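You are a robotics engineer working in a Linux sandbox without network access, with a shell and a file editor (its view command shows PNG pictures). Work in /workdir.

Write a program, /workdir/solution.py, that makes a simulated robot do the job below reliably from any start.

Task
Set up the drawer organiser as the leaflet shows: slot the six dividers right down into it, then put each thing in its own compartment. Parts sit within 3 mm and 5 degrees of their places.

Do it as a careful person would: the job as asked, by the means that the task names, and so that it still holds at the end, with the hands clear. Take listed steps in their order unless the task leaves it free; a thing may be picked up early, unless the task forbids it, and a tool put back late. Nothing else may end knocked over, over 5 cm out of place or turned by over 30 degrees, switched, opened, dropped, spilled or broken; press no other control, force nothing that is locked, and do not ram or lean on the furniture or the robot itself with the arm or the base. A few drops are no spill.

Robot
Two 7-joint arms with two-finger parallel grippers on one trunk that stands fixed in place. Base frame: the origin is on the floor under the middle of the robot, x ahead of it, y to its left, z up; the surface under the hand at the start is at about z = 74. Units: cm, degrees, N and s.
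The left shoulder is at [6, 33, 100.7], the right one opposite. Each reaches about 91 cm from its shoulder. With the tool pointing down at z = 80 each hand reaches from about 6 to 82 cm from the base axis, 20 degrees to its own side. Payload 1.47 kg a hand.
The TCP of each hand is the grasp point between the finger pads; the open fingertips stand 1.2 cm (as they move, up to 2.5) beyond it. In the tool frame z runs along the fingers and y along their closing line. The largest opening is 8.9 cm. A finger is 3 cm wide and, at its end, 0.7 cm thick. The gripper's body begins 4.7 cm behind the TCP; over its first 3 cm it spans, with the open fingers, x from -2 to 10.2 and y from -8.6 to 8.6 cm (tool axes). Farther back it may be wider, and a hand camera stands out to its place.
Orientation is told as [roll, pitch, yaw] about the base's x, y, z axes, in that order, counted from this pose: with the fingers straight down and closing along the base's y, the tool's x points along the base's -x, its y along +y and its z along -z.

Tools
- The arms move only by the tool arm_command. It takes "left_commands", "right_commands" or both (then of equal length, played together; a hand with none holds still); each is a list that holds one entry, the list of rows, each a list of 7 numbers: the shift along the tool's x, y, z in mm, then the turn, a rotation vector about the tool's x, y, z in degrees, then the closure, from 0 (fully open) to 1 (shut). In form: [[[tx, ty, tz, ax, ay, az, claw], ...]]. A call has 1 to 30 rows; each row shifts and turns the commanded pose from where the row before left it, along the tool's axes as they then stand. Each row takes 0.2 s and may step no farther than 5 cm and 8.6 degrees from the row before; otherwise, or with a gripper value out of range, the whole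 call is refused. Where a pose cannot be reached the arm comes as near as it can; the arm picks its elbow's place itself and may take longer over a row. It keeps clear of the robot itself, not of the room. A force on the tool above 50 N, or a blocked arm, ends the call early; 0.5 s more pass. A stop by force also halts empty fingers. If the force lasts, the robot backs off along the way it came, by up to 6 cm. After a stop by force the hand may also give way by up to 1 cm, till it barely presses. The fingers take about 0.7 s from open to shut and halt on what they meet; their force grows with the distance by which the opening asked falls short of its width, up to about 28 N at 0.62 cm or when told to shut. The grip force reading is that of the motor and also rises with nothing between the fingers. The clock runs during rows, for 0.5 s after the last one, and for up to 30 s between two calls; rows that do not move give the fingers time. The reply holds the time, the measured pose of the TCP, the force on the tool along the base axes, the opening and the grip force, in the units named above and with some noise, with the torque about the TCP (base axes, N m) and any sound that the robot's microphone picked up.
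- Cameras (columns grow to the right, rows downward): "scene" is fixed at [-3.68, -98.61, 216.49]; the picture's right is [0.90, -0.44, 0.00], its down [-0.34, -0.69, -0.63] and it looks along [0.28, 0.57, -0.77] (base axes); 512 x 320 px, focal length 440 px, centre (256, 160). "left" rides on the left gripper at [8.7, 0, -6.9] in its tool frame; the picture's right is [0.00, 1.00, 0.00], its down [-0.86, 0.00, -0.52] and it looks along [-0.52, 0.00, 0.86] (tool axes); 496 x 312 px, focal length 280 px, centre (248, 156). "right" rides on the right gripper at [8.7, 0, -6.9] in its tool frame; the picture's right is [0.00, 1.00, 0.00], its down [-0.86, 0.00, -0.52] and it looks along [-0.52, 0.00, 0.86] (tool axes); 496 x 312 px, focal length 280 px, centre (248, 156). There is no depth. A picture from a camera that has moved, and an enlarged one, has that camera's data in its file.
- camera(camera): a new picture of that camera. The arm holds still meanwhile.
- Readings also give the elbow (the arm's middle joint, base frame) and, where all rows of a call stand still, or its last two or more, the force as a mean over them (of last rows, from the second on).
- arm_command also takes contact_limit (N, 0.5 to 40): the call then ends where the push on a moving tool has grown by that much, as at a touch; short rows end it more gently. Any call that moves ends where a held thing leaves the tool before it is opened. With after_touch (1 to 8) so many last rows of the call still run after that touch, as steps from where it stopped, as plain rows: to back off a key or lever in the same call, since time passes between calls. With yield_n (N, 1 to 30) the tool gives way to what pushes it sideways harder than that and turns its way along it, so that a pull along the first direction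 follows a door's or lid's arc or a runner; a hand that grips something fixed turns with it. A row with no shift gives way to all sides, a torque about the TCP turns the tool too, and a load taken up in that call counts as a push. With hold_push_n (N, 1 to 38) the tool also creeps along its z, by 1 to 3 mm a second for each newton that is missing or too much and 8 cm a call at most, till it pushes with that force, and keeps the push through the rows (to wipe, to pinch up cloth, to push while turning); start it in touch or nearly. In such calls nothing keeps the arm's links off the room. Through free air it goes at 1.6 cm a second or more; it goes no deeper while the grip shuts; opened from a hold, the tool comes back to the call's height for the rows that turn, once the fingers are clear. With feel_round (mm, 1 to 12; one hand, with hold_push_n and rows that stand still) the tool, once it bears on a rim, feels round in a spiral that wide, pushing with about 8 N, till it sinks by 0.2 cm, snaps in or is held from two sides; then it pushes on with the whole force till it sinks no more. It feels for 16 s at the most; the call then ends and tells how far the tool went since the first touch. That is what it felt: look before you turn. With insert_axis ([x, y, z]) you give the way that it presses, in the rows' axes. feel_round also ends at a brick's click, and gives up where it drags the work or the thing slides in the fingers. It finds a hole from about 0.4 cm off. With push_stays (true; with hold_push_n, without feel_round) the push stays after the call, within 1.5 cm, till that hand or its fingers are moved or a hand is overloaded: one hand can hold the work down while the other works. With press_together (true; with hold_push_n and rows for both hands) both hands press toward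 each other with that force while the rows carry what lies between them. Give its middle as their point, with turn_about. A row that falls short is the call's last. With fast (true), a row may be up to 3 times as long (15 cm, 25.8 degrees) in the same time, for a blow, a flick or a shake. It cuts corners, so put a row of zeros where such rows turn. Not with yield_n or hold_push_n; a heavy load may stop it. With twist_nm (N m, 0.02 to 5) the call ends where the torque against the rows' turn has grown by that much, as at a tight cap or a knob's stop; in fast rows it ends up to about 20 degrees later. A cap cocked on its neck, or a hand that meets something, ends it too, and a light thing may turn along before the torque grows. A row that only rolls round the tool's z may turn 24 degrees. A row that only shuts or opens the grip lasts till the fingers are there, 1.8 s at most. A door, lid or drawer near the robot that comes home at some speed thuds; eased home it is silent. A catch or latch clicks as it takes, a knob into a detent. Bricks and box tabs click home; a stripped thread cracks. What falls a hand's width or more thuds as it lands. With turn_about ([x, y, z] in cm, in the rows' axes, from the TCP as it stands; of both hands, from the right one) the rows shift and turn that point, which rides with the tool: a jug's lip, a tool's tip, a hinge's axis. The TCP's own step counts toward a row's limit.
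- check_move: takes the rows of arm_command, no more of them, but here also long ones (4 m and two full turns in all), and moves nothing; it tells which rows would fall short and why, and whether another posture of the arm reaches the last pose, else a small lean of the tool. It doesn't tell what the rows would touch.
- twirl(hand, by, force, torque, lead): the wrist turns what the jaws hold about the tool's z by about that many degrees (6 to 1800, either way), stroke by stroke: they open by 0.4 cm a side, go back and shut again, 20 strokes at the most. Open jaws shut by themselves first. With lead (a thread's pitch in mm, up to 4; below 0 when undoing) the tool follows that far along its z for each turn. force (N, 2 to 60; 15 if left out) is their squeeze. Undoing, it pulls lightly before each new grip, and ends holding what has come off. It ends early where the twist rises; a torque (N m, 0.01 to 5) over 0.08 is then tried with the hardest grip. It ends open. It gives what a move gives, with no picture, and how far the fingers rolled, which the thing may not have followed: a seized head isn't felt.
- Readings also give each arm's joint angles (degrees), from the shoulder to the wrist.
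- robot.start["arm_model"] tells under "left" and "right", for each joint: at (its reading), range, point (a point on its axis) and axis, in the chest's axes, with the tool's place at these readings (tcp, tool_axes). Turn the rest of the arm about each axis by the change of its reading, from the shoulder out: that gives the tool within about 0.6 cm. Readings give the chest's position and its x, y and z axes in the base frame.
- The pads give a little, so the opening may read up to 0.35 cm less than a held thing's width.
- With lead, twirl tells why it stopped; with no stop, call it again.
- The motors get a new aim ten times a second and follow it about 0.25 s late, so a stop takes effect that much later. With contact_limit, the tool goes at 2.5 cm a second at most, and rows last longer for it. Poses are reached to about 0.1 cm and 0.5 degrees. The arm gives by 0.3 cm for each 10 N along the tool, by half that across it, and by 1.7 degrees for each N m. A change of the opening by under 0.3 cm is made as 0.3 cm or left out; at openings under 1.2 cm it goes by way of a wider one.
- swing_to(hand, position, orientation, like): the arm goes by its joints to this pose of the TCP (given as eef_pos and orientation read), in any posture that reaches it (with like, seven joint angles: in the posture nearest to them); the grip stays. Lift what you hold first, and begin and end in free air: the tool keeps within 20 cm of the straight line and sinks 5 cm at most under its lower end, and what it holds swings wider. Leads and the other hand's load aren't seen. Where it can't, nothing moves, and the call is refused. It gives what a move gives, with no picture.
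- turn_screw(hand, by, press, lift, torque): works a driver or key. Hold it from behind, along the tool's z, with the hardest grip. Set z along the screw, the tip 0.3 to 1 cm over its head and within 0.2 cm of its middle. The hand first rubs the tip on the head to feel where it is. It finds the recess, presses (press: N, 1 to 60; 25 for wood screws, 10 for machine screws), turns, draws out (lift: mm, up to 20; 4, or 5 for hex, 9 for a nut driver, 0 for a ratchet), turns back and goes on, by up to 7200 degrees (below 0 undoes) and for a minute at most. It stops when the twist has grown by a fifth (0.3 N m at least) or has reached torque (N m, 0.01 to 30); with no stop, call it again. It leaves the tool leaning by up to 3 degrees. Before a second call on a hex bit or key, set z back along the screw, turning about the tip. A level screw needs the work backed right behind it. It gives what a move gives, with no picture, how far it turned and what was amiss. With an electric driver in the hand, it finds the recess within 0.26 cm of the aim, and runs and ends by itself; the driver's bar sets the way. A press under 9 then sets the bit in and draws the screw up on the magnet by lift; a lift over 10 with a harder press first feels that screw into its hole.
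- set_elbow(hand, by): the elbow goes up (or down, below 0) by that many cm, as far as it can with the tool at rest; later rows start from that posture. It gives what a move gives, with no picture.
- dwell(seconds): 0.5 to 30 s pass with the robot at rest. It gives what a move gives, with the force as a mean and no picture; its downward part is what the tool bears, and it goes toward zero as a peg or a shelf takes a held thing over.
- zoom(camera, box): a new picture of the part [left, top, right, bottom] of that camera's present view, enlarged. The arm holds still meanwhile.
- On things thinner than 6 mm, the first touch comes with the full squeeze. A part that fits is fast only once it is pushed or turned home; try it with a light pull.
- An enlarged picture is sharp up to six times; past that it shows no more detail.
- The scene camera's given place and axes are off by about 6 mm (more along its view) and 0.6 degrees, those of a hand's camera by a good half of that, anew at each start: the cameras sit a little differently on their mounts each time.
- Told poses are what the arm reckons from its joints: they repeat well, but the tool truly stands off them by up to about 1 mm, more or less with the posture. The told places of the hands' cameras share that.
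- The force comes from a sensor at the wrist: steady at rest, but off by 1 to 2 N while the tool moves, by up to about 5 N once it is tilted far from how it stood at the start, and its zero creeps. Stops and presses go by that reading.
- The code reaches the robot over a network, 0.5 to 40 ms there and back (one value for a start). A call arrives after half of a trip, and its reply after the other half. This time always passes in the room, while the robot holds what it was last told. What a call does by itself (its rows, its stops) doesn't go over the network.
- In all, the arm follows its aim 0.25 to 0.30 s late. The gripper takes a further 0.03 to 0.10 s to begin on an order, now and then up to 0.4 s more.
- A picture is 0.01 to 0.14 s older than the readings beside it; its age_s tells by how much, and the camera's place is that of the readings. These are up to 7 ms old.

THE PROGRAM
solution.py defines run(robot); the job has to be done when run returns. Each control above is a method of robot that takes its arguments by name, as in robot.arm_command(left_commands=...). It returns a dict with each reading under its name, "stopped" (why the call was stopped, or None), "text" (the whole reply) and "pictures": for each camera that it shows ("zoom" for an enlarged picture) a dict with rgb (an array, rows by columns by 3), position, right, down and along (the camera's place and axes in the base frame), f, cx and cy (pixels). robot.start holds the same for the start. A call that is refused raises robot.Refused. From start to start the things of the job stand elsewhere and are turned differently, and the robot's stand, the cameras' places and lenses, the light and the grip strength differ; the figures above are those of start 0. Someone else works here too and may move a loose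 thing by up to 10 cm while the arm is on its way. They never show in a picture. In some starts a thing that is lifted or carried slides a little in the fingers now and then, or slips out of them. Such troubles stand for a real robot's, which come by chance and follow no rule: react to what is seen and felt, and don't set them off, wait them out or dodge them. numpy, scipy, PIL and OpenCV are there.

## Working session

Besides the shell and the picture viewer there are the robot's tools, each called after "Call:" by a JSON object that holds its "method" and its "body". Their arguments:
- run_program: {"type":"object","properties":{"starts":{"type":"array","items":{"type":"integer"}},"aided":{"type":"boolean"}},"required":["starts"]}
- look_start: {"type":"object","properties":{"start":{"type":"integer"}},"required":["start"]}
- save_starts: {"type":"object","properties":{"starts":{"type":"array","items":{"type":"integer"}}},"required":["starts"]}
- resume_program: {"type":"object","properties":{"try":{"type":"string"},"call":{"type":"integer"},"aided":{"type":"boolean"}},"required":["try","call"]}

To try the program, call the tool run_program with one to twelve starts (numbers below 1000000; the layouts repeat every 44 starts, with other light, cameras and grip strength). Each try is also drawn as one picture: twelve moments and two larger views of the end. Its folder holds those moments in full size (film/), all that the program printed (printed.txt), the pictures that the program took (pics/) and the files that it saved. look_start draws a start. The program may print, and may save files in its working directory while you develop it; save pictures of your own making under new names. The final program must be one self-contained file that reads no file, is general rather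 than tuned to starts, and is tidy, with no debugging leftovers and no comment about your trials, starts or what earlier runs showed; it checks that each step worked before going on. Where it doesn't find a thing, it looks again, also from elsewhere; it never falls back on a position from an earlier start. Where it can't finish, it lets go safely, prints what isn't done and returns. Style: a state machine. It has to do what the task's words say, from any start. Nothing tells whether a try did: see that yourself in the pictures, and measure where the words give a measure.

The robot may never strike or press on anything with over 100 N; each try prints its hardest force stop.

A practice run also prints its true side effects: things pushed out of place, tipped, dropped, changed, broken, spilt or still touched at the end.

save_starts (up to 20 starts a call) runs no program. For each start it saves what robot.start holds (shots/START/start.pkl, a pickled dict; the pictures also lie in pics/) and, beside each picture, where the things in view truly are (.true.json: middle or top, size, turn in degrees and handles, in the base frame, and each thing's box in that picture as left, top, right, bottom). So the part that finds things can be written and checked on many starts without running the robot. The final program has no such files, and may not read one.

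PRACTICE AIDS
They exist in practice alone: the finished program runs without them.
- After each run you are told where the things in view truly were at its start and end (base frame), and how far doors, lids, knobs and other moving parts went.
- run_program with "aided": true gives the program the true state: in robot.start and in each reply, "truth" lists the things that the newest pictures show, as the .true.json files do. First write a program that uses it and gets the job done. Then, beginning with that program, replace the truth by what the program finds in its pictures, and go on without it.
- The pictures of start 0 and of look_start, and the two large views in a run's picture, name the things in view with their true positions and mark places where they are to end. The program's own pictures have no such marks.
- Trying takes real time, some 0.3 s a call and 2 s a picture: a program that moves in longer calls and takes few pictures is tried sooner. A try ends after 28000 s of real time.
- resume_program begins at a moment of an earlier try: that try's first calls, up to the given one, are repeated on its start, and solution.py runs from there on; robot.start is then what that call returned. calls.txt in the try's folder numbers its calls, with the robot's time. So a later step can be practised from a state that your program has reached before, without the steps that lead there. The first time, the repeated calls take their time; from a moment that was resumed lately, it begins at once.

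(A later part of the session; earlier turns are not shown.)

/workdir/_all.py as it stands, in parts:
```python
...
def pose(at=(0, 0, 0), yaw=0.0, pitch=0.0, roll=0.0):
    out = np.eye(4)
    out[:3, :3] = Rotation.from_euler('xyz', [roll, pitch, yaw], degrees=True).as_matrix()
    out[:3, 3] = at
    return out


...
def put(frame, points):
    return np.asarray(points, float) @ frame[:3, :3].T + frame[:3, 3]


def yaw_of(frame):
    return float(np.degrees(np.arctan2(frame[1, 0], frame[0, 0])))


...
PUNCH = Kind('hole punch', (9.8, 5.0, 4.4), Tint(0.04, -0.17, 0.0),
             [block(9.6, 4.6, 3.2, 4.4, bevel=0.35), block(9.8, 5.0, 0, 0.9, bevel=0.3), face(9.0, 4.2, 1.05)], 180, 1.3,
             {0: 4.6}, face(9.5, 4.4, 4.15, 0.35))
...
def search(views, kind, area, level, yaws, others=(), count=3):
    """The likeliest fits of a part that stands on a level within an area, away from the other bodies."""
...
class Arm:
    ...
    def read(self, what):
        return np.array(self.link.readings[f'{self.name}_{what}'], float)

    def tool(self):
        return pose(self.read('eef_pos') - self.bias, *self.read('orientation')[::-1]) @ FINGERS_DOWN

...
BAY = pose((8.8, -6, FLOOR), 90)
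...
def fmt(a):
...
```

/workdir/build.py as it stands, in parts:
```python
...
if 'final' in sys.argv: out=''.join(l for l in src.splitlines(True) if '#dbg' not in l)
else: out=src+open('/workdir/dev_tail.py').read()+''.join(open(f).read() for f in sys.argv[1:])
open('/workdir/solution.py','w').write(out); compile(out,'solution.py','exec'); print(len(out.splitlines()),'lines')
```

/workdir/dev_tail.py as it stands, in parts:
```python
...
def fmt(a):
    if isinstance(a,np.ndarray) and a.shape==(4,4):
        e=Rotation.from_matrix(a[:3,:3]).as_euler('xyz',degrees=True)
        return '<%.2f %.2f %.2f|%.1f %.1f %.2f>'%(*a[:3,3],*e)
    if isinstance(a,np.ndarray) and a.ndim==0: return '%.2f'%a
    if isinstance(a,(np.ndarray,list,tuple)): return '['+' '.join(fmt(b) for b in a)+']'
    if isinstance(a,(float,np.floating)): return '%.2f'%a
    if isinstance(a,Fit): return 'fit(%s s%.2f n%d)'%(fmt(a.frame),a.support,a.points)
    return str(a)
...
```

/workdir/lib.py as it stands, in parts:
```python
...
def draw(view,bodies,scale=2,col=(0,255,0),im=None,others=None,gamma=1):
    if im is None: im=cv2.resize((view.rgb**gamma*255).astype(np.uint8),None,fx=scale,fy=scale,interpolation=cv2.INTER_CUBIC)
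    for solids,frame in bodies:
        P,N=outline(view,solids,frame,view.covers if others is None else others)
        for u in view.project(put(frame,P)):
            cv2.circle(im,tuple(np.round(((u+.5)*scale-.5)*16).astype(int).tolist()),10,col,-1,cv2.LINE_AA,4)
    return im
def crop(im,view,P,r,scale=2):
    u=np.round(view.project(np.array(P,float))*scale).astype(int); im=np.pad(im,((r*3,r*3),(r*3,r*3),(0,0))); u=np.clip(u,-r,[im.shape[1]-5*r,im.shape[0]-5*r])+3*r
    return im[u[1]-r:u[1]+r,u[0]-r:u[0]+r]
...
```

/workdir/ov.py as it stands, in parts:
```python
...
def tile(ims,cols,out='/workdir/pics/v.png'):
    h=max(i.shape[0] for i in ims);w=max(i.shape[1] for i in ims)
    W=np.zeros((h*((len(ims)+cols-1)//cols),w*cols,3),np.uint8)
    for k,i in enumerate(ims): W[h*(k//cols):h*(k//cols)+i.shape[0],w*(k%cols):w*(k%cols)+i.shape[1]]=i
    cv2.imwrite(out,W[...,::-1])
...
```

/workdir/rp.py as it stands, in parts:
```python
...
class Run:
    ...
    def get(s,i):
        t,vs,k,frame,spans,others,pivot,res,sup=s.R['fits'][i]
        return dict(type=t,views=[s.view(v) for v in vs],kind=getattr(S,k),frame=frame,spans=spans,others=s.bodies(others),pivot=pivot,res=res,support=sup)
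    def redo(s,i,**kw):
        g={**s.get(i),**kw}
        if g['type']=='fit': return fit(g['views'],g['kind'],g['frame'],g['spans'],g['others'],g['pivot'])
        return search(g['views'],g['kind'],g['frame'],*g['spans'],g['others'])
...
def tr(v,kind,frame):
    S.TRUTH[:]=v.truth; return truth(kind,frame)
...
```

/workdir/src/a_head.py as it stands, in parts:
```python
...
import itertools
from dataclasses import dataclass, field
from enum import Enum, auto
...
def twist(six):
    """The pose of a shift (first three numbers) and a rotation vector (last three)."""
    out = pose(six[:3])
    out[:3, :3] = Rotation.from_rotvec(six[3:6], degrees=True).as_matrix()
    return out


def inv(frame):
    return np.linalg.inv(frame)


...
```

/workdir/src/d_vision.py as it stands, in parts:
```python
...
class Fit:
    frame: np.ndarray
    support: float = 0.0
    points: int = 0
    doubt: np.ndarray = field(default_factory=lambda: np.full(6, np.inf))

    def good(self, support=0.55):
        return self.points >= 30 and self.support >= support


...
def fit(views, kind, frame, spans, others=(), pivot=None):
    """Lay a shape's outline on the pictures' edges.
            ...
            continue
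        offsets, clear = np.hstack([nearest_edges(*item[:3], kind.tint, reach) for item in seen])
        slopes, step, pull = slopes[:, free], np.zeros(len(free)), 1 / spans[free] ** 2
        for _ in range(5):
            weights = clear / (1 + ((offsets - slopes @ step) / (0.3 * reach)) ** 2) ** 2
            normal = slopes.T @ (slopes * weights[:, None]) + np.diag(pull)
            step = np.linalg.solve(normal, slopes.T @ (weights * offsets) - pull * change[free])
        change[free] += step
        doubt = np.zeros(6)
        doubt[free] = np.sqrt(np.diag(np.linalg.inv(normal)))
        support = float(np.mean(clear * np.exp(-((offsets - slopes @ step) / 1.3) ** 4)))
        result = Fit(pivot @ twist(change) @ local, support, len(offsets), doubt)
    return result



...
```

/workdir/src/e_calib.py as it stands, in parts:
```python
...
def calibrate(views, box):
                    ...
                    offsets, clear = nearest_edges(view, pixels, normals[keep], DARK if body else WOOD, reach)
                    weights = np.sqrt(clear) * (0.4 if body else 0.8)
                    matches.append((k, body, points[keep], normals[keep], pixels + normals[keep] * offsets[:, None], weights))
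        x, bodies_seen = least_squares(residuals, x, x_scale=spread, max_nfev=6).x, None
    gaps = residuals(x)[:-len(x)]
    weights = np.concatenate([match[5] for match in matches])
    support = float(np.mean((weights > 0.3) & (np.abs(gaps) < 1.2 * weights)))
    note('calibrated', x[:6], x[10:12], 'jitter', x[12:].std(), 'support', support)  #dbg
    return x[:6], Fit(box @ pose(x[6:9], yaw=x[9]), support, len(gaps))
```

```bash
cd /workdir && cat > t13.py <<'E'
from rp import *
# punch searches on recorded runs
for name in ['010_start0','010_start1','010_start3','010_start4','010_start8','010_start12']:
    r=Run(name)
    idx=[i for i,f in enumerate(r.R['fits']) if f[0]=='search' and f[2]=='PUNCH']
    for i in idx[:1]:
        g=r.get(i); t=time.time()
        res=search(g['views'],g['kind'],g['frame'],*g['spans'],g['others'],count=8)
        T=[t for v in g['views'] for t in v.truth if t['name']=='hole punch']
        print(name,i,len(g['views']),T[0]['centre'] if T else None,T[0]['yaw'] if T else None,'%.1fs'%(time.time()-t))
        for s,f in res: print('    %.2f'%s,fmt(f))
E
python t13.py; grep -n "search hole punch" runs/010_start{2,5}/log.txt | head -4 | cut -c1-200; ls runs/010_start2/pics | head
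```

```text
010_start0 73 6 [55.8, -17.7, 76.6] 2.0 1.0s
    0.38 fit(<55.92 -17.69 74.40|0.0 0.0 2.17> s0.62 n729)
    0.23 fit(<53.68 22.04 74.40|0.0 0.0 0.50> s0.41 n290)
    0.20 fit(<53.94 -17.77 74.40|0.0 0.0 2.20> s0.42 n629)
010_start1 237 6 [62.8, -6.2, 76.6] 0.0 1.7s
    0.36 fit(<62.99 -6.11 74.40|0.0 0.0 0.25> s0.58 n719)
    0.24 fit(<60.66 26.49 74.40|0.0 0.0 89.49> s0.46 n460)
    0.23 fit(<61.11 21.19 74.40|0.0 0.0 90.00> s0.42 n468)
    0.24 fit(<61.09 29.43 74.40|0.0 0.0 90.19> s0.40 n453)
    0.23 fit(<61.14 7.40 74.40|0.0 0.0 89.59> s0.34 n550)
    0.23 fit(<61.24 17.11 74.40|0.0 0.0 92.40> s0.33 n438)
    0.23 fit(<61.51 12.69 74.40|0.0 0.0 88.65> s0.29 n476)
    0.24 fit(<61.42 10.64 74.40|0.0 0.0 89.99> s0.27 n472)
010_start3 77 6 [67.8, -16.2, 76.6] 0.0 1.7s
    0.36 fit(<67.85 -16.16 74.40|0.0 0.0 -0.25> s0.65 n650)
    0.26 fit(<66.15 12.20 74.40|0.0 0.0 89.77> s0.50 n466)
    0.25 fit(<66.16 14.92 74.40|0.0 0.0 89.55> s0.50 n476)
    0.24 fit(<66.09 19.61 74.40|0.0 0.0 90.89> s0.49 n462)
    0.24 fit(<66.15 10.23 74.40|0.0 0.0 90.12> s0.46 n473)
    0.24 fit(<66.17 7.51 74.40|0.0 0.0 90.59> s0.45 n458)
    0.25 fit(<66.18 5.52 74.40|0.0 0.0 90.61> s0.42 n491)
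    0.25 fit(<79.88 5.98 74.40|0.0 0.0 86.01> s0.39 n497)
010_start4 77 6 [62.8, -6.2, 76.6] 0.0 1.6s
    0.35 fit(<62.94 -6.23 74.40|0.0 0.0 0.26> s0.70 n654)
    0.20 fit(<61.14 21.54 74.40|0.0 0.0 89.74> s0.47 n453)
    0.20 fit(<60.73 -6.24 74.40|0.0 0.0 -0.08> s0.44 n630)
    0.20 fit(<61.14 19.20 74.40|0.0 0.0 89.84> s0.43 n456)
    0.21 fit(<61.14 16.58 74.40|0.0 0.0 90.12> s0.39 n471)
    0.22 fit(<41.22 40.98 74.40|0.0 0.0 89.90> s0.32 n158)
    0.22 fit(<61.26 7.78 74.40|0.0 0.0 85.83> s0.32 n542)
    0.20 fit(<61.55 10.23 74.40|0.0 0.0 88.84> s0.32 n510)
010_start8 73 6 [65.0, -11.7, 76.6] 0.0 2.4s
    0.30 fit(<65.26 -11.69 74.40|0.0 0.0 0.15> s0.52 n602)
    0.24 fit(<80.00 7.85 74.40|0.0 0.0 87.24> s0.46 n390)
    0.22 fit(<80.15 12.10 74.40|0.0 0.0 90.67> s0.43 n478)
    0.23 fit(<80.11 10.05 74.40|0.0 0.0 87.07> s0.39 n455)
    0.22 fit(<79.87 5.09 74.40|0.0 0.0 87.32> s0.40 n360)
    0.22 fit(<61.65 -6.18 74.40|0.0 0.0 -1.18> s0.18 n764)
    0.23 fit(<58.14 -6.10 74.40|0.0 0.0 -1.19> s0.15 n670)
    0.21 fit(<56.41 -5.96 74.40|0.0 0.0 -3.19> s0.16 n647)
010_start12 73 6 [68.8, -29.1, 76.6] -5.0 2.4s
    0.28 fit(<68.96 -29.15 74.40|0.0 0.0 174.67> s0.65 n652)
    0.23 fit(<66.18 6.23 74.40|0.0 0.0 90.19> s0.41 n444)
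    0.22 fit(<66.19 3.88 74.40|0.0 0.0 90.30> s0.42 n454)
    0.22 fit(<66.20 10.33 74.40|0.0 0.0 89.62> s0.38 n435)
    0.19 fit(<66.19 1.73 74.40|0.0 0.0 90.14> s0.42 n475)
    0.17 fit(<66.64 -0.38 74.40|0.0 0.0 89.89> s0.37 n444)
    0.18 fit(<80.40 0.26 74.40|0.0 0.0 79.20> s0.32 n498)
    0.17 fit(<79.94 -2.07 74.40|0.0 0.0 78.94> s0.32 n453)
runs/010_start2/log.txt:214:c216 f73 search hole punch 0.29 fit(<66.18 12.38 74.40|0.0 0.0 89.99> s0.40 n455) TRUE-[1.62 -33.58 -0.00] yaw -90 tilt 0 
runs/010_start2/log.txt:462:c446 f145 search hole punch 0.27 fit(<68.07 -21.20 74.40|0.0 0.0 0.25> s0.62 n645) TRUE-[-0.27 0.00 -0.00] yaw -0 tilt 0 
runs/010_start2/log.txt:494:c483 f154 search hole punch 0.27 fit(<66.12 1.72 74.40|0.0 0.0 90.16> s0.40 n505) TRUE-[1.68 -22.92 -0.00] yaw 90 tilt 0 [moved 23.00]
runs/010_start2/log.txt:526:c517 f163 search hole punch 0.27 fit(<67.83 -21.34 74.40|0.0 0.0 -0.54> s0.66 n639) TRUE-[-0.03 0.14 -0.00] yaw 1 tilt 0 ls: cannot access 'runs/010_start2/pics': No such file or directory
```

```bash
cd /workdir && cat > t14.py <<'E'
from rp import *
ims=[]
for name,i in [('010_start8',73),('010_start12',73),('010_start3',77)]:
    r=Run(name); g=r.get(i)
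    for v in g['views'][2:6]:
        im=draw(v,[(PUNCH.solids,g['res'])],4,others=v.covers+g['others'],gamma=.7)
        im0=cv2.resize((v.rgb**.7*255).astype(np.uint8),None,fx=4,fy=4,interpolation=cv2.INTER_CUBIC)
        ims.append(crop(im0,v,put(g['res'],(0,0,2.5)),190,4))
tile(ims,4)
E
python t14.py
```

```text
(no output)
```

View /workdir/pics/v.png

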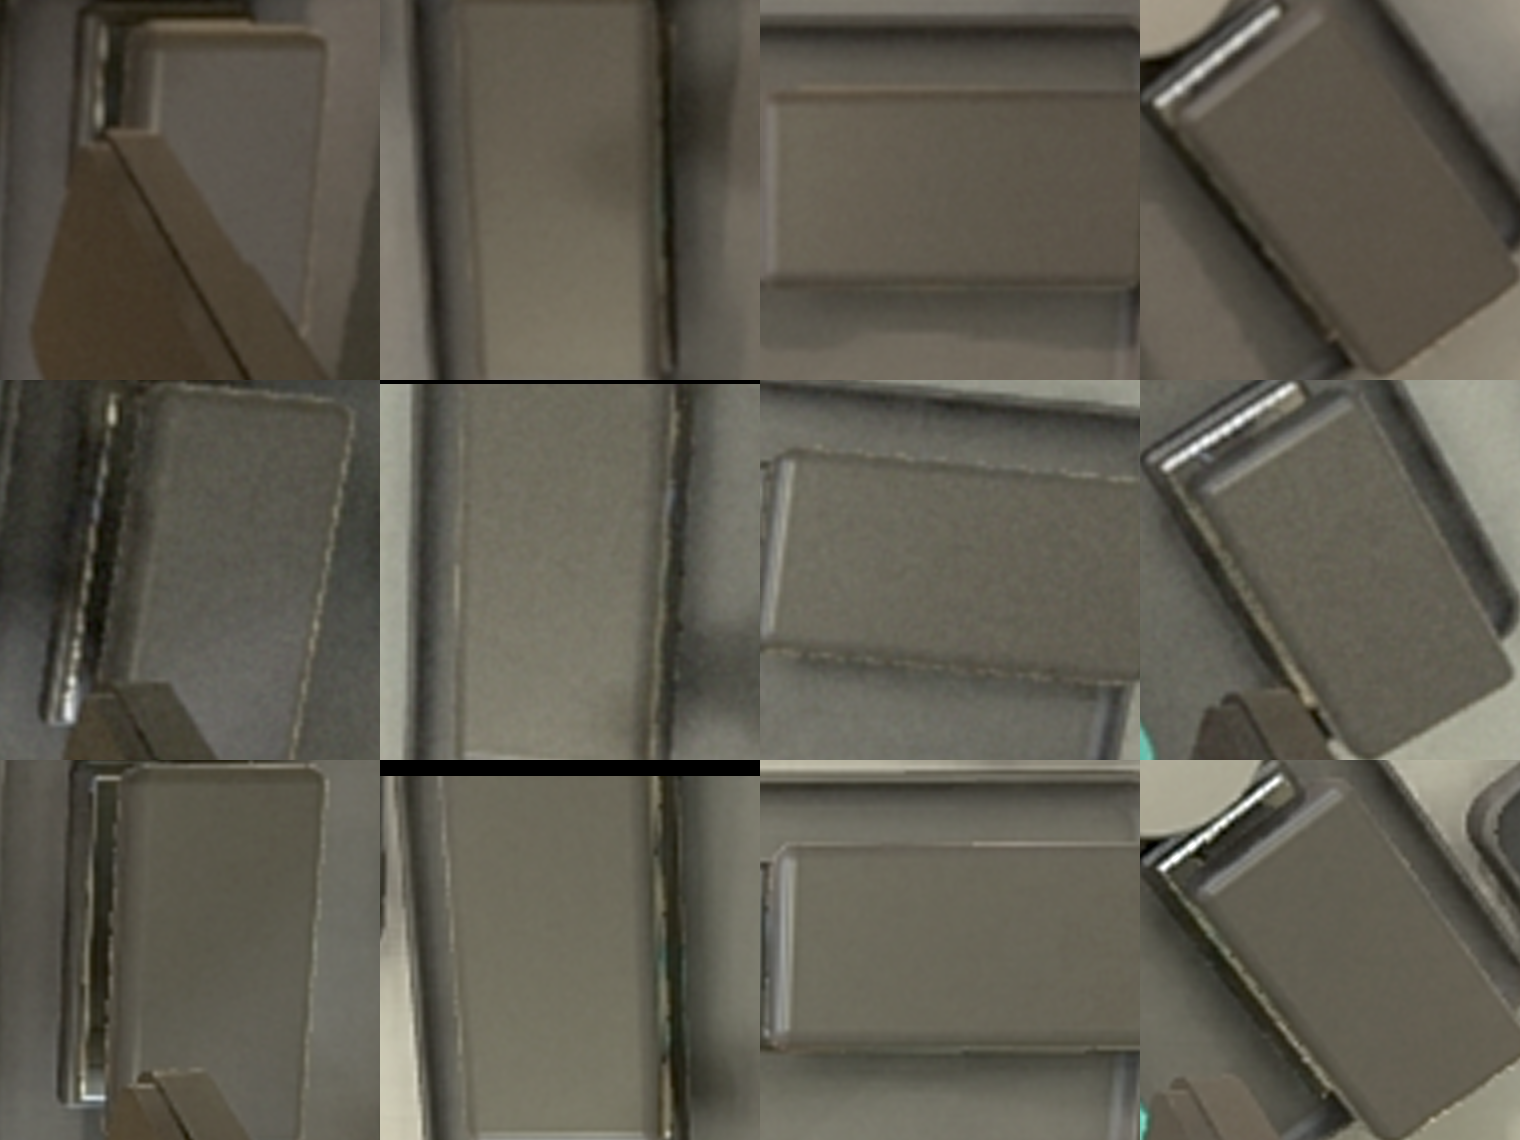

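```bash
cd /workdir && python - <<'E'
import re
p='src/d_vision.py'; s=open(p).read()
s=s.replace('''    frame: np.ndarray
    support: float = 0.0
    points: int = 0
    doubt: np.ndarray = field(default_factory=lambda: np.full(6, np.inf))
''','''    """A pose, with the share of the outline that lies on edges: of all of it, and in the way that is held least."""
    frame: np.ndarray
    support: float = 0.0
    least: float = 0.0
    points: int = 0
''')
s=s.replace('''        doubt = np.zeros(6)
        doubt[free] = np.sqrt(np.diag(np.linalg.inv(normal)))
        support = float(np.mean(clear * np.exp(-((offsets - slopes @ step) / 1.3) ** 4)))
        result = Fit(pivot @ twist(change) @ local, support, len(offsets), doubt)
''','''        met = clear * np.exp(-((offsets - slopes @ step) / 1.3) ** 4)
        least = (met @ slopes ** 2 / ((slopes ** 2).sum(0) + 1e-9)).min()
        result = Fit(pivot @ twist(change) @ local, float(met.mean()), float(least), len(offsets))
''')
open(p,'w').write(s)
p='src/e_calib.py'; s=open(p).read()
s=s.replace("support, len(gaps))","support, support, len(gaps))")
open(p,'w').write(s)
p='src/a_head.py'; s=open(p).read()
s=s.replace("import dataclass, field","import dataclass")
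open(p,'w').write(s)
p='dev_tail.py'; s=open(p).read()
s=s.replace("'fit(%s s%.2f n%d)'%(fmt(a.frame),a.support,a.points)","'fit(%s s%.2f l%.2f n%d)'%(fmt(a.frame),a.support,a.least,a.points)")
open(p,'w').write(s)
E
python t13.py
```

```text
010_start0 73 6 [55.8, -17.7, 76.6] 2.0 1.4s
    0.38 fit(<55.92 -17.69 74.40|0.0 0.0 2.17> s0.62 l0.58 n729)
    0.23 fit(<53.68 22.04 74.40|0.0 0.0 0.50> s0.41 l0.31 n290)
    0.20 fit(<53.94 -17.77 74.40|0.0 0.0 2.20> s0.42 l0.08 n629)
010_start1 237 6 [62.8, -6.2, 76.6] 0.0 1.8s
    0.36 fit(<62.99 -6.11 74.40|0.0 0.0 0.25> s0.58 l0.55 n719)
    0.24 fit(<60.66 26.49 74.40|0.0 0.0 89.49> s0.46 l0.17 n460)
    0.23 fit(<61.11 21.19 74.40|0.0 0.0 90.00> s0.42 l0.09 n468)
    0.24 fit(<61.09 29.43 74.40|0.0 0.0 90.19> s0.40 l0.22 n453)
    0.23 fit(<61.14 7.40 74.40|0.0 0.0 89.59> s0.34 l0.10 n550)
    0.23 fit(<61.24 17.11 74.40|0.0 0.0 92.40> s0.33 l0.13 n438)
    0.23 fit(<61.51 12.69 74.40|0.0 0.0 88.65> s0.29 l0.09 n476)
    0.24 fit(<61.42 10.64 74.40|0.0 0.0 89.99> s0.27 l0.10 n472)
010_start3 77 6 [67.8, -16.2, 76.6] 0.0 2.0s
    0.36 fit(<67.85 -16.16 74.40|0.0 0.0 -0.25> s0.65 l0.62 n650)
    0.26 fit(<66.15 12.20 74.40|0.0 0.0 89.77> s0.50 l0.09 n466)
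    0.25 fit(<66.16 14.92 74.40|0.0 0.0 89.55> s0.50 l0.11 n476)
    0.24 fit(<66.09 19.61 74.40|0.0 0.0 90.89> s0.49 l0.23 n462)
    0.24 fit(<66.15 10.23 74.40|0.0 0.0 90.12> s0.46 l0.11 n473)
    0.24 fit(<66.17 7.51 74.40|0.0 0.0 90.59> s0.45 l0.13 n458)
    0.25 fit(<66.18 5.52 74.40|0.0 0.0 90.61> s0.42 l0.10 n491)
    0.25 fit(<79.88 5.98 74.40|0.0 0.0 86.01> s0.39 l0.15 n497)
010_start4 77 6 [62.8, -6.2, 76.6] 0.0 1.8s
    0.35 fit(<62.94 -6.23 74.40|0.0 0.0 0.26> s0.70 l0.66 n654)
    0.20 fit(<61.14 21.54 74.40|0.0 0.0 89.74> s0.47 l0.10 n453)
    0.20 fit(<60.73 -6.24 74.40|0.0 0.0 -0.08> s0.44 l0.08 n630)
    0.20 fit(<61.14 19.20 74.40|0.0 0.0 89.84> s0.43 l0.06 n456)
    0.21 fit(<61.14 16.58 74.40|0.0 0.0 90.12> s0.39 l0.06 n471)
    0.22 fit(<41.22 40.98 74.40|0.0 0.0 89.90> s0.32 l0.22 n158)
    0.22 fit(<61.26 7.78 74.40|0.0 0.0 85.83> s0.32 l0.12 n542)
    0.20 fit(<61.55 10.23 74.40|0.0 0.0 88.84> s0.32 l0.08 n510)
010_start8 73 6 [65.0, -11.7, 76.6] 0.0 1.7s
    0.30 fit(<65.26 -11.69 74.40|0.0 0.0 0.15> s0.52 l0.46 n602)
    0.24 fit(<80.00 7.85 74.40|0.0 0.0 87.24> s0.46 l0.10 n390)
    0.22 fit(<80.15 12.10 74.40|0.0 0.0 90.67> s0.43 l0.05 n478)
    0.23 fit(<80.11 10.05 74.40|0.0 0.0 87.07> s0.39 l0.06 n455)
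    0.22 fit(<79.87 5.09 74.40|0.0 0.0 87.32> s0.40 l0.10 n360)
    0.22 fit(<61.65 -6.18 74.40|0.0 0.0 -1.18> s0.18 l0.10 n764)
    0.23 fit(<58.14 -6.10 74.40|0.0 0.0 -1.19> s0.15 l0.05 n670)
    0.21 fit(<56.41 -5.96 74.40|0.0 0.0 -3.19> s0.16 l0.05 n647)
010_start12 73 6 [68.8, -29.1, 76.6] -5.0 1.8s
    0.28 fit(<68.96 -29.15 74.40|0.0 0.0 174.67> s0.65 l0.63 n652)
    0.23 fit(<66.18 6.23 74.40|0.0 0.0 90.19> s0.41 l0.10 n444)
    0.22 fit(<66.19 3.88 74.40|0.0 0.0 90.30> s0.42 l0.10 n454)
    0.22 fit(<66.20 10.33 74.40|0.0 0.0 89.62> s0.38 l0.16 n435)
    0.19 fit(<66.19 1.73 74.40|0.0 0.0 90.14> s0.42 l0.09 n475)
    0.17 fit(<66.64 -0.38 74.40|0.0 0.0 89.89> s0.37 l0.09 n444)
    0.18 fit(<80.40 0.26 74.40|0.0 0.0 79.20> s0.32 l0.19 n498)
    0.17 fit(<79.94 -2.07 74.40|0.0 0.0 78.94> s0.32 l0.11 n453)
```

```bash
cd /workdir && cat > t15.py <<'E'
from rp import *
import re,collections
out=collections.defaultdict(list)
for name in sys.argv[1:]:
    r=Run(name)
    seen=collections.Counter()
    for l in open(f'runs/{name}/log.txt'):
        m=re.match(r'c(\d+) f(\d+) +(search|above|checked|track|side box|seated|notch|box) ',l)
        if not m or int(m[1])>1000: continue
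        i=int(m[2]); typ=m[3]
        if i>=len(r.R['fits']): continue
        k=r.R['fits'][i][2]; seen[typ,k]+=1
        if seen[typ,k]>(3 if k in('LONG','CROSS','ORGANISER','GRID') else 1): continue
        f=r.redo(i)
        if typ in('search',) or isinstance(f,list): f=f[0][1]
        out[typ,k].append('%.2f/%.2f'%(f.support,f.least))
for k in sorted(out): print(k,' '.join(out[k]))
E
time python t15.py 010_start0 010_start1 010_start3 010_start4 010_start8 010_start12
```

```text
('above', 'BANDS') 0.67/0.63 0.68/0.66 0.78/0.74 0.65/0.61 0.72/0.67 0.20/0.14
('above', 'BATTERY') 0.97/0.95 0.99/0.98 0.97/0.94 0.98/0.96 0.91/0.81
('above', 'BOTTLE') 0.84/0.84 0.90/0.86 0.81/0.73 0.91/0.90 0.84/0.84
('above', 'CLIPS') 0.68/0.61 0.70/0.57 0.69/0.59 0.77/0.70 0.77/0.68
('above', 'CROSS') 0.98/0.72 0.98/0.70 0.98/0.71 0.94/0.69 0.94/0.68 0.93/0.70 0.98/0.71 0.98/0.71 0.98/0.70 0.98/0.71 0.97/0.71 0.97/0.71 0.91/0.71 0.95/0.74 0.93/0.74 0.96/0.71 0.97/0.73 0.98/0.71
('above', 'LONG') 0.97/0.86 0.96/0.60 0.80/0.10 0.80/0.09 0.81/0.07 0.97/0.75 0.86/0.13 0.94/0.43 0.94/0.45 0.88/0.58 0.86/0.51 0.95/0.66 0.96/0.64
('above', 'MEMO') 0.97/0.95 0.99/0.99 0.99/0.99 0.87/0.81 0.99/0.98
('above', 'PASTE') 0.77/0.75 0.71/0.67 0.69/0.62 0.74/0.70 0.66/0.63
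('above', 'PINS') 0.81/0.77 0.79/0.75 0.82/0.77 0.79/0.75 0.83/0.78 0.83/0.76
('above', 'PUNCH') 0.77/0.70 0.79/0.68 0.81/0.78 0.63/0.59 0.78/0.72
('above', 'RUBBER') 0.97/0.94 0.98/0.97 0.95/0.92 0.96/0.96 0.97/0.96
('above', 'SHORT') 0.96/0.67 0.96/0.67 0.96/0.71 0.97/0.80 0.94/0.74 0.97/0.75
('above', 'STAMP') 0.85/0.84 0.90/0.86 0.88/0.80 0.74/0.64 0.85/0.82
('above', 'STAPLES') 0.75/0.68 0.92/0.91 0.71/0.65 0.86/0.79 0.74/0.68
('above', 'TAPE') 0.87/0.86 0.87/0.86 0.88/0.87 0.89/0.88 0.82/0.80 0.86/0.84
('above', 'TIN') 0.76/0.67 0.79/0.65 0.67/0.60 0.67/0.60 0.78/0.63 0.83/0.78
('above', 'TWINE') 0.74/0.71 0.78/0.77 0.84/0.80 0.78/0.77 0.79/0.77 0.75/0.71
('box', 'ORGANISER') 0.82/0.61 0.99/0.98 0.99/0.98 0.54/0.51 0.98/0.97 0.98/0.98 0.67/0.54 0.63/0.64 0.98/0.98 0.98/0.97 0.54/0.50 0.87/0.77 0.93/0.88 0.92/0.85 0.98/0.98 0.98/0.98
('checked', 'BANDS') 0.76/0.75 0.73/0.72 0.81/0.81 0.68/0.67 0.79/0.79
('checked', 'BATTERY') 0.92/0.83 0.75/0.65 0.86/0.74 0.88/0.80 0.90/0.77
('checked', 'BOTTLE') 0.86/0.86 0.80/0.78 0.89/0.88 0.80/0.78 0.82/0.82
('checked', 'CLIPS') 0.82/0.82 0.75/0.74 0.88/0.88 0.76/0.75 0.76/0.76
('checked', 'MEMO') 0.81/0.70 0.96/0.94 0.90/0.87 0.89/0.83 0.97/0.96
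('checked', 'PASTE') 0.65/0.67 0.64/0.64 0.67/0.66 0.63/0.61 0.61/0.61
('checked', 'PINS') 0.76/0.63 0.87/0.85 0.73/0.65 0.79/0.73 0.94/0.94 0.78/0.71
('checked', 'PUNCH') 0.88/0.78 0.62/0.54 0.77/0.43 0.59/0.51 0.91/0.82
('checked', 'RUBBER') 0.83/0.68 0.96/0.94 0.91/0.87 0.89/0.80 0.94/0.92
('checked', 'STAMP') 0.83/0.82 0.83/0.82 0.77/0.67 0.67/0.68 0.84/0.79
('checked', 'STAPLES') 0.73/0.58 0.76/0.68 0.74/0.63 0.82/0.75 0.74/0.60
('checked', 'TAPE') 0.70/0.70 0.67/0.66 0.72/0.71 0.62/0.60 0.60/0.57
('checked', 'TIN') 0.50/0.41 0.45/0.38 0.68/0.66 0.50/0.49 0.60/0.51 0.51/0.48
('checked', 'TWINE') 0.72/0.69 0.71/0.70 0.78/0.78 0.77/0.74 0.69/0.66 0.71/0.72
('notch', 'SHORT') 0.74/0.55 0.74/0.54 0.77/0.59 0.77/0.62 0.77/0.58 0.78/0.62
('search', 'BANDS') 0.81/0.83 0.76/0.74 0.89/0.90 0.84/0.84 0.85/0.86 0.77/0.74
('search', 'BATTERY') 0.88/0.87 0.97/0.97 0.93/0.93 0.92/0.92 0.87/0.89 0.95/0.96
('search', 'BOTTLE') 0.81/0.80 0.82/0.82 0.79/0.75 0.89/0.86 0.77/0.73 0.86/0.85
('search', 'CLIPS') 0.73/0.70 0.80/0.80 0.79/0.79 0.76/0.78 0.79/0.78 0.77/0.78
('search', 'CROSS') 0.93/0.69 0.84/0.73 0.87/0.82 0.85/0.70 0.83/0.71 0.80/0.75 0.95/0.70 0.94/0.73 0.85/0.70 0.92/0.64 0.88/0.72 0.93/0.73 0.86/0.74 0.90/0.76 0.81/0.75 0.92/0.68 0.84/0.80 0.77/0.66
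('search', 'LONG') 0.87/0.56 0.84/0.58 0.73/0.19 0.76/0.34 0.71/0.14 0.88/0.63 0.79/0.21 0.86/0.60 0.87/0.63 0.79/0.58 0.83/0.49 0.85/0.54 0.83/0.61
('search', 'MEMO') 0.86/0.83 0.93/0.89 0.88/0.85 0.98/0.98 0.89/0.87 0.98/0.98
('search', 'PASTE') 0.86/0.83 0.80/0.80 0.78/0.78 0.90/0.90 0.86/0.85 0.84/0.82
('search', 'PINS') 0.83/0.77 0.73/0.69 0.86/0.79 0.87/0.81 0.76/0.75 0.80/0.76
('search', 'PUNCH') 0.62/0.58 0.58/0.55 0.65/0.62 0.70/0.66 0.52/0.46 0.65/0.63
('search', 'RUBBER') 0.96/0.96 0.97/0.95 0.96/0.93 0.96/0.95 0.93/0.88 0.97/0.97
('search', 'SHORT') 0.95/0.76 0.89/0.65 0.82/0.76 0.86/0.76 0.84/0.79 0.94/0.76
('search', 'STAMP') 0.81/0.76 0.78/0.75 0.83/0.79 0.88/0.84 0.85/0.80 0.89/0.87
('search', 'STAPLES') 0.71/0.64 0.79/0.69 0.84/0.75 0.81/0.72 0.71/0.65 0.79/0.69
('search', 'TAPE') 0.80/0.79 0.86/0.86 0.87/0.86 0.88/0.88 0.81/0.81 0.88/0.87
('search', 'TIN') 0.85/0.86 0.79/0.79 0.89/0.89 0.89/0.87 0.80/0.79 0.83/0.67
('search', 'TWINE') 0.74/0.73 0.78/0.78 0.83/0.85 0.77/0.78 0.79/0.75 0.83/0.84
('seated', 'CROSS') 0.81/0.81 0.86/0.85 0.94/0.93 0.88/0.88 0.93/0.93 0.95/0.96 0.95/0.95 0.94/0.95 0.94/0.95 0.97/0.97 0.98/0.97 0.96/0.97 0.84/0.82 0.89/0.88 0.93/0.93 0.91/0.91 0.95/0.95 0.97/0.97
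('seated', 'LONG') 0.85/0.84 0.85/0.83 0.85/0.83 0.85/0.80 0.79/0.77 0.83/0.79 0.90/0.88 0.90/0.87 0.74/0.68 0.80/0.78 0.89/0.89 0.90/0.88
('seated', 'SHORT') 0.91/0.88 0.89/0.89 0.92/0.86 0.92/0.90 0.89/0.87 0.92/0.88
('side box', 'ORGANISER') 0.85/0.75 0.87/0.76 0.89/0.79 0.91/0.80 0.93/0.89 0.92/0.85 0.94/0.88 0.96/0.90 0.96/0.93 0.84/0.83 0.85/0.87 0.85/0.87 0.89/0.88 0.88/0.87 0.86/0.84 0.92/0.88 0.92/0.88 0.91/0.86
('track', 'GRID') 0.95/0.93 0.88/0.73 0.93/0.90 0.93/0.90 0.59/0.52 0.82/0.84 0.98/0.96 0.97/0.96 0.94/0.94 0.94/0.93 0.95/0.91 0.96/0.95 0.94/0.93 0.86/0.80 0.86/0.80 0.92/0.92 0.93/0.91 0.93/0.91
('track', 'ORGANISER') 0.98/0.97 0.99/0.99 0.98/0.98 0.96/0.97 0.93/0.95 0.96/0.97 0.97/0.98 0.98/0.98 0.98/0.98 0.98/0.99 0.99/0.99 0.99/0.99 0.97/0.97 0.88/0.90 0.96/0.94 0.98/0.98 0.97/0.95 0.96/0.94
real	1m33.279s
user	1m34.799s
sys	0m1.427s
```

```bash
cd /workdir && cat > stat.py_ <<'E'
import sys,re,collections,glob
out=collections.defaultdict(list)
for d in sorted(glob.glob(f'/workdir/runs/{sys.argv[1]}_start*')):
    rel=None; seen=collections.Counter()
    for l in open(d+'/log.txt'):
        m=re.search(r'release (\S+)',l)
        if m: rel=m[1]
        m=re.search(r'checked (.*) (left|right) (BAY)? <(\S+) (\S+) \S+\|\S+ \S+ (\S+)>',l)
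        if m and not m[3] and rel:
            out[m[1]].append('%s:%.1f,%.1f,%.0f'%(rel[:3],10*float(m[4]),10*float(m[5]),float(m[6]))); rel=None
for k,v in out.items(): print(k[:12].ljust(12),'  '.join(v[:14]))
E
mv stat.py_ st.py; python st.py 010
```

```text
stamp tin    1.4:-0.5,0.7,-0  1.4:0.6,1.3,-2  1.4:0.8,1.4,-2  1.4:-0.6,0.8,-2  1.5:-0.8,-0.6,1  1.4:1.4,-0.2,1  1.4:-2.2,0.5,1  1.4:-1.7,0.1,-0
drawing pin  0.3:0.3,-0.3,0  0.3:0.0,0.3,-0  0.5:0.5,-0.2,-1  0.5:0.3,-0.4,1  0.5:-0.8,-0.1,-0  0.3:0.5,-0.0,-0  0.3:0.2,0.6,0  0.4:0.1,0.3,-0
twine spool  0.1:1.2,0.7,0  0.1:0.9,0.0,-0  0.1:0.4,1.3,0  0.1:-0.2,0.9,0  0.1:0.7,0.5,-0  0.1:-0.2,0.4,0  0.1:-0.9,0.8,-0  0.1:-0.4,1.0,-0
rubber band  0.1:-0.5,-0.2,0  0.1:0.2,-0.2,0  0.1:-0.3,1.0,0  0.1:-1.2,0.1,-0  0.1:0.1,-1.0,0  0.1:0.1,0.7,0  0.1:0.4,0.5,-0
block rubber 2.1:1.0,0.8,0  1.9:-0.1,-0.2,1  2.0:0.4,0.5,0  2.0:-0.1,0.6,-0  2.0:0.1,-0.2,2  2.0:-0.5,-0.2,-0  2.0:-0.2,-0.0,-1  2.0:-0.8,-0.1,-0
paste pot    0.1:0.7,0.2,-0  0.1:-0.4,1.3,-0  0.1:-0.5,-0.3,-0  0.1:-0.0,0.1,0  0.1:-0.1,0.5,-0  0.1:0.2,0.0,0  0.1:0.4,0.5,-0  0.1:0.7,0.5,0
battery cart 0.1:-0.3,-0.2,-0  0.1:1.4,0.1,-0  0.1:0.6,0.8,-0  0.1:0.5,0.4,0  0.1:-0.0,0.5,1  0.1:-0.2,0.1,-0  0.1:0.1,-0.6,0  0.1:-0.0,-0.5,-0
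address stam 0.1:-0.6,1.9,-2  0.1:-0.8,0.5,-0  0.1:-0.1,-0.4,-0  0.1:-0.5,0.5,-0  0.1:-0.1,0.1,-0  0.1:0.4,0.4,0  0.1:0.5,0.5,0
correction f 0.1:0.0,-0.5,0  0.1:-0.3,0.4,-0  0.1:0.3,0.7,-0  0.1:-0.1,-0.5,-0  0.1:-0.5,-0.9,0  0.1:-1.1,-3.9,-0  0.1:-1.7,-1.7,0  0.1:-0.8,-0.2,-0  0.1:-1.1,-0.9,-0  0.1:1.1,-0.0,0
staple box   0.1:0.4,0.1,-0  0.4:-0.2,0.5,0  0.5:-0.2,-0.0,-0  0.5:-0.7,0.3,0  0.5:-0.5,-0.2,0  0.4:0.2,-0.5,-0  0.5:-0.6,1.1,1  0.7:0.1,-0.7,1
paper clip t 0.1:-0.2,-0.4,-0  0.1:-0.2,-0.2,-0  0.3:-0.2,0.6,-0  0.1:-0.1,-0.2,0  0.1:0.4,0.5,0  0.1:0.7,-0.4,-0  0.1:-0.2,0.4,0  0.1:-0.3,-0.3,0
memo cube    0.1:-1.1,0.3,0  0.1:0.1,0.1,0  0.1:0.3,0.3,0  0.1:-0.4,0.3,-0  0.2:0.1,-0.2,-0  0.1:0.0,0.4,-0  0.2:-0.1,-0.3,-0
hole punch   0.3:5.9,1.5,0  0.1:-0.5,1.3,0  0.3:5.9,0.8,0  0.1:5.9,0.3,0  0.5:5.4,0.9,0  0.3:0.9,0.7,0  0.2:1.0,0.1,-0  0.1:4.8,0.0,-0  0.1:5.0,-1.4,-0  0.3:2.3,1.3,-0  0.2:0.8,-0.7,-0
washi tape r 1.1:-0.9,0.4,-0  1.1:0.2,0.7,-0  1.0:0.4,0.5,-0  1.1:-0.6,0.5,-0  1.1:-0.2,0.0,-0  1.0:0.2,0.3,-0  1.1:0.0,2.0,0
```

```bash
cd /workdir && cat > t16.py <<'E'
from rp import *
import re,collections
out=collections.defaultdict(list)
SP=eval(sys.argv[1])
for name in sys.argv[2:]:
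    r=Run(name); base=None
    for l in open(f'runs/{name}/log.txt'):
        if 'gripped' in l: base=None
        m=re.match(r'c(\d+) f(\d+) +in hand',l)
        if not m or int(m[1])>1000: continue
        g=r.get(int(m[2])); v=g['views'][0]; k=g['kind']
        first=base is None
        if first: held=inv(v.tool)@g['frame']
        fr=v.tool@held
        piv=pose(put(v.tool,(0,0,1.5)),yaw_of(v.tool))
        f=fit([v],k,fr,SP if not first else np.multiply(SP,(1,1,.3,1,.3,1)),g['others'],piv)
        z=(f.frame-fr)[2,3]
        t=re.search(r'TRUE-\[(\S+) (\S+) (\S+)\]',tr(v,k,fr)); tz=float(t[3]) if t else np.nan
        if first: base=z; out[k.name].append('| %.2f'%f.least)
        else: out[k.name].append('%.2f%s(%.1f)'%(z-base,'' if not abs(tz)>.17 else '[%.2f]'%tz,f.least))
for k in out: print(k[:10],' '.join(out[k]))
E
python t16.py "(0.15,0.1,1.0,0,3,0)" 010_start0 010_start1 010_start3 010_start4 010_start8 010_start12
```

```text
stamp tin | 0.56 -0.37(0.7) -0.02(0.5) | 0.57 -0.16(0.7) -0.02(0.5) | 0.66 0.01(0.6) -0.11(0.8) | 0.70 -0.22(0.6) -0.04(0.7) | 0.51 -0.30(0.7) -0.14(0.7) | 0.52 -0.33(0.7) | 0.40 -0.31(0.7) | 0.34 -0.27(0.7) | 0.43 -0.29(0.7) | 0.35 -0.20(0.7) -0.22(0.7) | 0.77 -0.14(0.7) -0.10(0.7)
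washi tape | 0.69 | 0.74 | 0.75 | 0.71 | 0.70 | 0.71 | 0.71 | 0.70 | 0.66 -0.06(0.6) -0.01(0.6) | 0.64 -0.02(0.6) -0.01(0.6) | 0.72 -0.03(0.7) 0.03(0.7) | 0.72 -0.06(0.6) -0.01(0.7) | 0.68 0.01(0.7) 0.04(0.7) | 0.76 | 0.76 -0.11(0.7) -0.04(0.7) | 0.70 -0.04(0.7) 0.03(0.7)
drawing pi | 0.86 -0.04(0.9) 0.02(0.9) | 0.76 -0.03(0.8) 0.00(0.7) | 0.74 0.03(0.8) -0.02(0.7) | 0.81 -0.03(0.8) -0.04(0.9) | 0.83 -0.02(0.8) 0.00(0.7) | 0.82 -0.01(0.8) 0.09(0.8)
twine spoo | 0.63 -0.15(0.6) 0.01(0.6) | 0.64 -0.11(0.6) 0.02(0.6) | 0.67 -0.11(0.8) 0.01(0.6) | 0.63 0.02(0.6) -0.02(0.6) | 0.59 -0.10(0.7) -0.00(0.6) | 0.59 -0.11(0.6) 0.01(0.6)
rubber ban | 0.35 -0.17(0.6) -0.15(0.5) | 0.38 | 0.39 | 0.41 | 0.42 | 0.41 | 0.42 | 0.42 | 0.51 -0.01(0.6) -0.03(0.5) | 0.45 -0.20(0.5) -0.17(0.5) | 0.64 -0.01(0.6) -0.01(0.5) | 0.61 -0.05(0.6) -0.06(0.6)
block rubb | 0.91 -0.03(0.8) -0.05(0.9) | 0.96 -0.03(0.9) -0.04(0.9) | 0.93 -0.08(0.9) 0.07(0.8) | 0.91 -0.03(0.8) -0.04(0.9) | 0.52 -0.25(0.9) -0.22(0.9)
paste pot | 0.63 -0.06(0.7) -0.04(0.6) | 0.73 -0.05(0.8) -0.04(0.7) | 0.58 0.04(0.4) -0.06(0.5) | 0.65 -0.02(0.8) 0.00(0.7) | 0.62 0.00(0.7) 0.21(0.7)
battery ca | 0.92 -0.07(0.9) 0.02(0.9) | 0.97 -0.02(0.9) -0.00(1.0) | 0.98 | 0.98 -0.01(0.9) 0.02(0.9) | 0.95 | 0.82 -0.04(0.8) -0.01(0.8) | 0.88 0.01(0.9) 0.06(0.9)
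address st | 0.49 -0.17(0.5) -0.28(0.7) | 0.78 -0.12(0.8) -0.15(0.7) | 0.68 -0.10(0.7) -0.14(0.8) | 0.77 -0.08(0.6) -0.05(0.6) | 0.58 0.06(0.7) 0.10(0.7) | 0.53 -0.14(0.7) -0.18(0.7) | 0.78 -0.11(0.6) -0.20(0.8)
correction | 0.67 0.33(0.5) 0.02(0.7) | 0.84 0.01(0.9) -0.26[-0.33](0.8) | 0.72 0.04(0.7) 0.06(0.6) | 0.32 -0.19(0.7) -0.19(0.5) | 0.30 -0.20(0.7) -0.02(0.3) | 0.74 -0.09(0.7) -0.01(0.5) | 0.74 -0.06(0.7) 0.03(0.7)
staple box | 0.89 -0.01(0.8) -0.30[-0.30](0.9) | 0.70 0.03(0.7) 0.03(0.7) | 0.85 0.02(0.8) -0.07(0.7) | 0.79 -0.08(0.7) -0.04(0.9) | 0.92 -0.01(0.8) -0.05(0.9)
paper clip | 0.70 -0.72[-0.70](0.7) -0.69[-0.74](0.6) | 0.52 0.02(0.7) 0.02(0.7) | 0.47 -0.01(0.6) 0.02(0.7) | 0.64 -0.23[-0.27](0.6) -0.21(0.7) | 0.49 -0.00(0.5) 0.03(0.6)
memo cube | 0.94 -0.04(0.8) 0.01(0.9) | 0.97 -0.03(0.9) -0.02(0.9) | 0.94 -0.03(0.7) 0.00(0.9) | 0.94 -0.08(0.9) -0.02(0.9) | 0.92 -0.00(0.8) 0.00(0.9)
hole punch | 0.66 0.21(0.4) 0.10(0.6) | 0.70 -0.02(0.7) 0.09(0.7) | 0.69 -0.12(0.5) 0.07(0.6) | 0.70 0.13(0.6) | 0.47 -0.11(0.5) 0.16(0.3) | 0.71 0.09(0.6) 0.07(0.7) | 0.63 0.15(0.4) | 0.56 0.22(0.4) 0.09(0.6) | 0.72 0.22(0.7) 0.07(0.6)
```

```bash
cd /workdir && sed -i 's/if first: base=z; out\[k.name\].append(.*/if first: base=0; out[k.name].append("|")/' t16.py && python t16.py "(0.15,0.1,1.0,0,3,0)" 010_start0 010_start1 010_start3 010_start4 010_start8 010_start12; grep -n -A4 "plan.*5.20" runs/010_start1/log.txt | grep -n "above" | head; grep -n "in hand" runs/010_start1/log.txt | sed -n 14,24p | cut -c1-200
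```

```text
stamp tin | -0.34(0.7) 0.01(0.5) | -0.17(0.7) -0.03(0.5) | -0.00(0.6) -0.12(0.8) | -0.39(0.6) -0.20(0.7) | -0.25(0.7) -0.08(0.7) | -0.18(0.7) | -0.18(0.7) | -0.18(0.7) | -0.18(0.7) | -0.17(0.7) -0.19(0.7) | -0.19(0.7) -0.14(0.7)
washi tape | | | | | | | | | -0.03(0.6) 0.03(0.6) | 0.03(0.6) 0.04(0.6) | -0.02(0.7) 0.03(0.7) | -0.04(0.6) 0.01(0.7) | 0.05(0.7) 0.08(0.7) | | 0.07(0.7) 0.14(0.7) | -0.01(0.7) 0.06(0.7)
drawing pi | -0.14(0.9) -0.08(0.9) | -0.12(0.8) -0.09(0.7) | -0.12(0.8) -0.16(0.7) | -0.18(0.8) -0.19(0.9) | -0.11(0.8) -0.09(0.7) | -0.18(0.8) -0.09(0.8)
twine spoo | -0.13(0.6) 0.03(0.6) | -0.16(0.6) -0.02(0.6) | -0.14(0.8) -0.03(0.6) | -0.03(0.6) -0.07(0.6) | -0.08(0.7) 0.02(0.6) | -0.16(0.6) -0.05(0.6)
rubber ban | -0.17(0.6) -0.14(0.5) | | | | | | | | -0.09(0.6) -0.10(0.5) | -0.19(0.5) -0.16(0.5) | -0.11(0.6) -0.10(0.5) | -0.16(0.6) -0.17(0.6)
block rubb | -0.19(0.8) -0.22(0.9) | -0.17(0.9) -0.18(0.9) | -0.37(0.9) -0.23(0.8) | -0.17(0.8) -0.18(0.9) | -0.30(0.9) -0.27(0.9)
paste pot | -0.20(0.7) -0.18(0.6) | -0.24(0.8) -0.23(0.7) | -0.13(0.4) -0.23(0.5) | -0.20(0.8) -0.18(0.7) | -0.28(0.7) -0.08(0.7)
battery ca | -0.17(0.9) -0.07(0.9) | -0.08(0.9) -0.06(1.0) | | -0.10(0.9) -0.08(0.9) | | -0.04(0.8) -0.01(0.8) | -0.10(0.9) -0.05(0.9)
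address st | 0.01(0.5) -0.10(0.7) | -0.01(0.8) -0.03(0.7) | 0.03(0.7) -0.01(0.8) | -0.01(0.6) 0.02(0.6) | 0.13(0.7) 0.17(0.7) | 0.06(0.7) 0.02(0.7) | 0.04(0.6) -0.05(0.8)
correction | 0.21(0.5) -0.09(0.7) | -0.12(0.9) -0.38[-0.33](0.8) | -0.08(0.7) -0.05(0.6) | -0.06(0.7) -0.06(0.5) | -0.08(0.7) 0.09(0.3) | -0.13(0.7) -0.05(0.5) | -0.15(0.7) -0.06(0.7)
staple box | -0.11(0.8) -0.40[-0.30](0.9) | -0.15(0.7) -0.15(0.7) | -0.12(0.8) -0.21(0.7) | -0.16(0.7) -0.12(0.9) | -0.11(0.8) -0.15(0.9)
paper clip | -0.92[-0.70](0.7) -0.90[-0.74](0.6) | -0.14(0.7) -0.14(0.7) | -0.23(0.6) -0.20(0.7) | -0.38[-0.27](0.6) -0.35(0.7) | -0.15(0.5) -0.12(0.6)
memo cube | -0.05(0.8) -0.00(0.9) | -0.03(0.9) -0.02(0.9) | -0.07(0.7) -0.04(0.9) | -0.02(0.9) 0.04(0.9) | -0.01(0.8) -0.00(0.9)
hole punch | 0.26(0.4) 0.15(0.6) | 0.02(0.7) 0.13(0.7) | -0.16(0.5) 0.03(0.6) | 0.18(0.6) | 0.09(0.5) 0.35(0.3) | 0.15(0.6) 0.14(0.7) | 0.23(0.4) | 0.33(0.4) 0.20(0.6) | 0.23(0.7) 0.08(0.6)
5:623-c683 f278 above fit(<62.30 -16.32 74.40|0.0 0.0 0.00> s0.87 n219) [-0.04 0.03 0.00] 
11:658-c714 f294 above fit(<61.91 -14.20 74.40|0.0 0.0 0.00> s0.86 n219) [0.00 0.07 0.00] 
16:728-c776 f315 above fit(<51.79 -4.56 74.40|0.0 0.0 0.00> s0.68 n220) [-0.00 0.03 0.00] 
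22:765-c809 f329 above fit(<51.87 -4.55 74.40|0.0 0.0 0.00> s0.69 n221) [-0.01 0.02 0.00] 
28:802-c843 f343 above fit(<51.94 -4.45 74.40|0.0 0.0 0.00> s0.68 n221) [0.01 0.02 0.00] 
34:839-c877 f357 above fit(<51.95 -4.37 74.40|0.0 0.0 0.00> s0.70 n219) [-0.01 0.00 0.00] 
40:876-c910 f371 above fit(<52.01 -4.43 74.40|0.0 0.0 0.00> s0.70 n220) [-0.02 0.01 0.00] 
46:914-c944 f385 above fit(<52.05 -4.40 74.40|0.0 0.0 0.00> s0.69 n218) [0.01 0.01 0.00] 
52:951-c980 f399 above fit(<52.13 -4.33 74.40|0.0 0.0 0.00> s0.71 n220) [0.00 0.02 0.00] 
58:988-c1014 f413 above fit(<52.10 -4.43 74.40|0.0 0.0 0.00> s0.68 n220) [-0.03 -0.02 0.00] 
768:c814 f330 in hand <0.07 0.00 5.50|-179.5 0.2 44.60> -> <-0.22 -0.01 5.65|178.5 -1.8 44.63> 0.55 266 px 1.83 3.55  w 5.16
805:c848 f344 in hand <0.03 0.00 5.50|-179.9 -0.1 45.20> -> <-0.28 -0.01 5.62|178.3 -2.1 45.23> 0.58 265 px 1.76 3.99  w 5.16
842:c881 f358 in hand <-0.04 0.00 5.57|179.6 -0.3 45.30> -> <-0.34 -0.01 5.69|178.0 -2.4 45.34> 0.59 268 px 1.72 3.66  w 5.20
879:c914 f372 in hand <-0.01 0.00 5.55|-179.9 0.1 45.20> -> <-0.31 -0.01 5.69|178.3 -1.8 45.23> 0.59 269 px 1.70 3.44  w 5.20
917:c951 f386 in hand <0.05 0.00 5.64|-179.7 -0.3 45.10> -> <-0.27 -0.04 5.75|178.5 -2.3 45.14> 0.59 268 px 1.86 4.16  w 5.20
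954:c984 f400 in hand <0.00 0.00 5.56|-179.7 -0.0 45.20> -> <-0.31 -0.03 5.71|178.6 -2.1 45.23> 0.58 267 px 1.74 3.59  w 5.20
991:c1018 f414 in hand <0.01 0.00 5.61|-179.9 0.1 45.20> -> <-0.26 -0.00 5.75|177.8 -1.6 45.23> 0.58 268 px 1.96 3.51  w 5.20
1011:c1037 f417 in hand <-0.06 0.00 3.54|179.9 -0.2 0.00> -> <-0.33 -0.00 3.80|179.9 -2.4 0.00> 0.94 79 px 1.43 2.31 TRUE-[0.04 0.01 -0.00] yaw -0 tilt 0 w 3.48
1014:c1040 f418 in hand <-0.33 -0.00 3.80|179.9 -2.4 0.00> -> <-0.35 0.00 3.83|179.9 -3.7 -0.00> 0.92 77 px 0.71 1.67 TRUE-[-0.01 -0.01 0.06] yaw 0 tilt 1 w 3.48
1018:c1043 f420 in hand <-0.33 -0.00 3.80|179.9 -2.4 0.00> -> <-0.35 -0.00 3.82|179.6 -4.3 0.02> 0.92 78 px 1.13 2.44 TRUE-[-0.02 -0.01 -0.04] yaw 0 tilt 0 w 3.48
1036:c1059 f424 in hand <-0.02 0.00 6.21|-179.6 -0.2 -14.90> -> <-0.26 -0.00 6.43|-179.9 -0.5 -14.90> 0.71 187 px 1.24 2.19 TRUE-[0.09 0.04 -0.00] yaw 0 tilt 0 w 3.56
```

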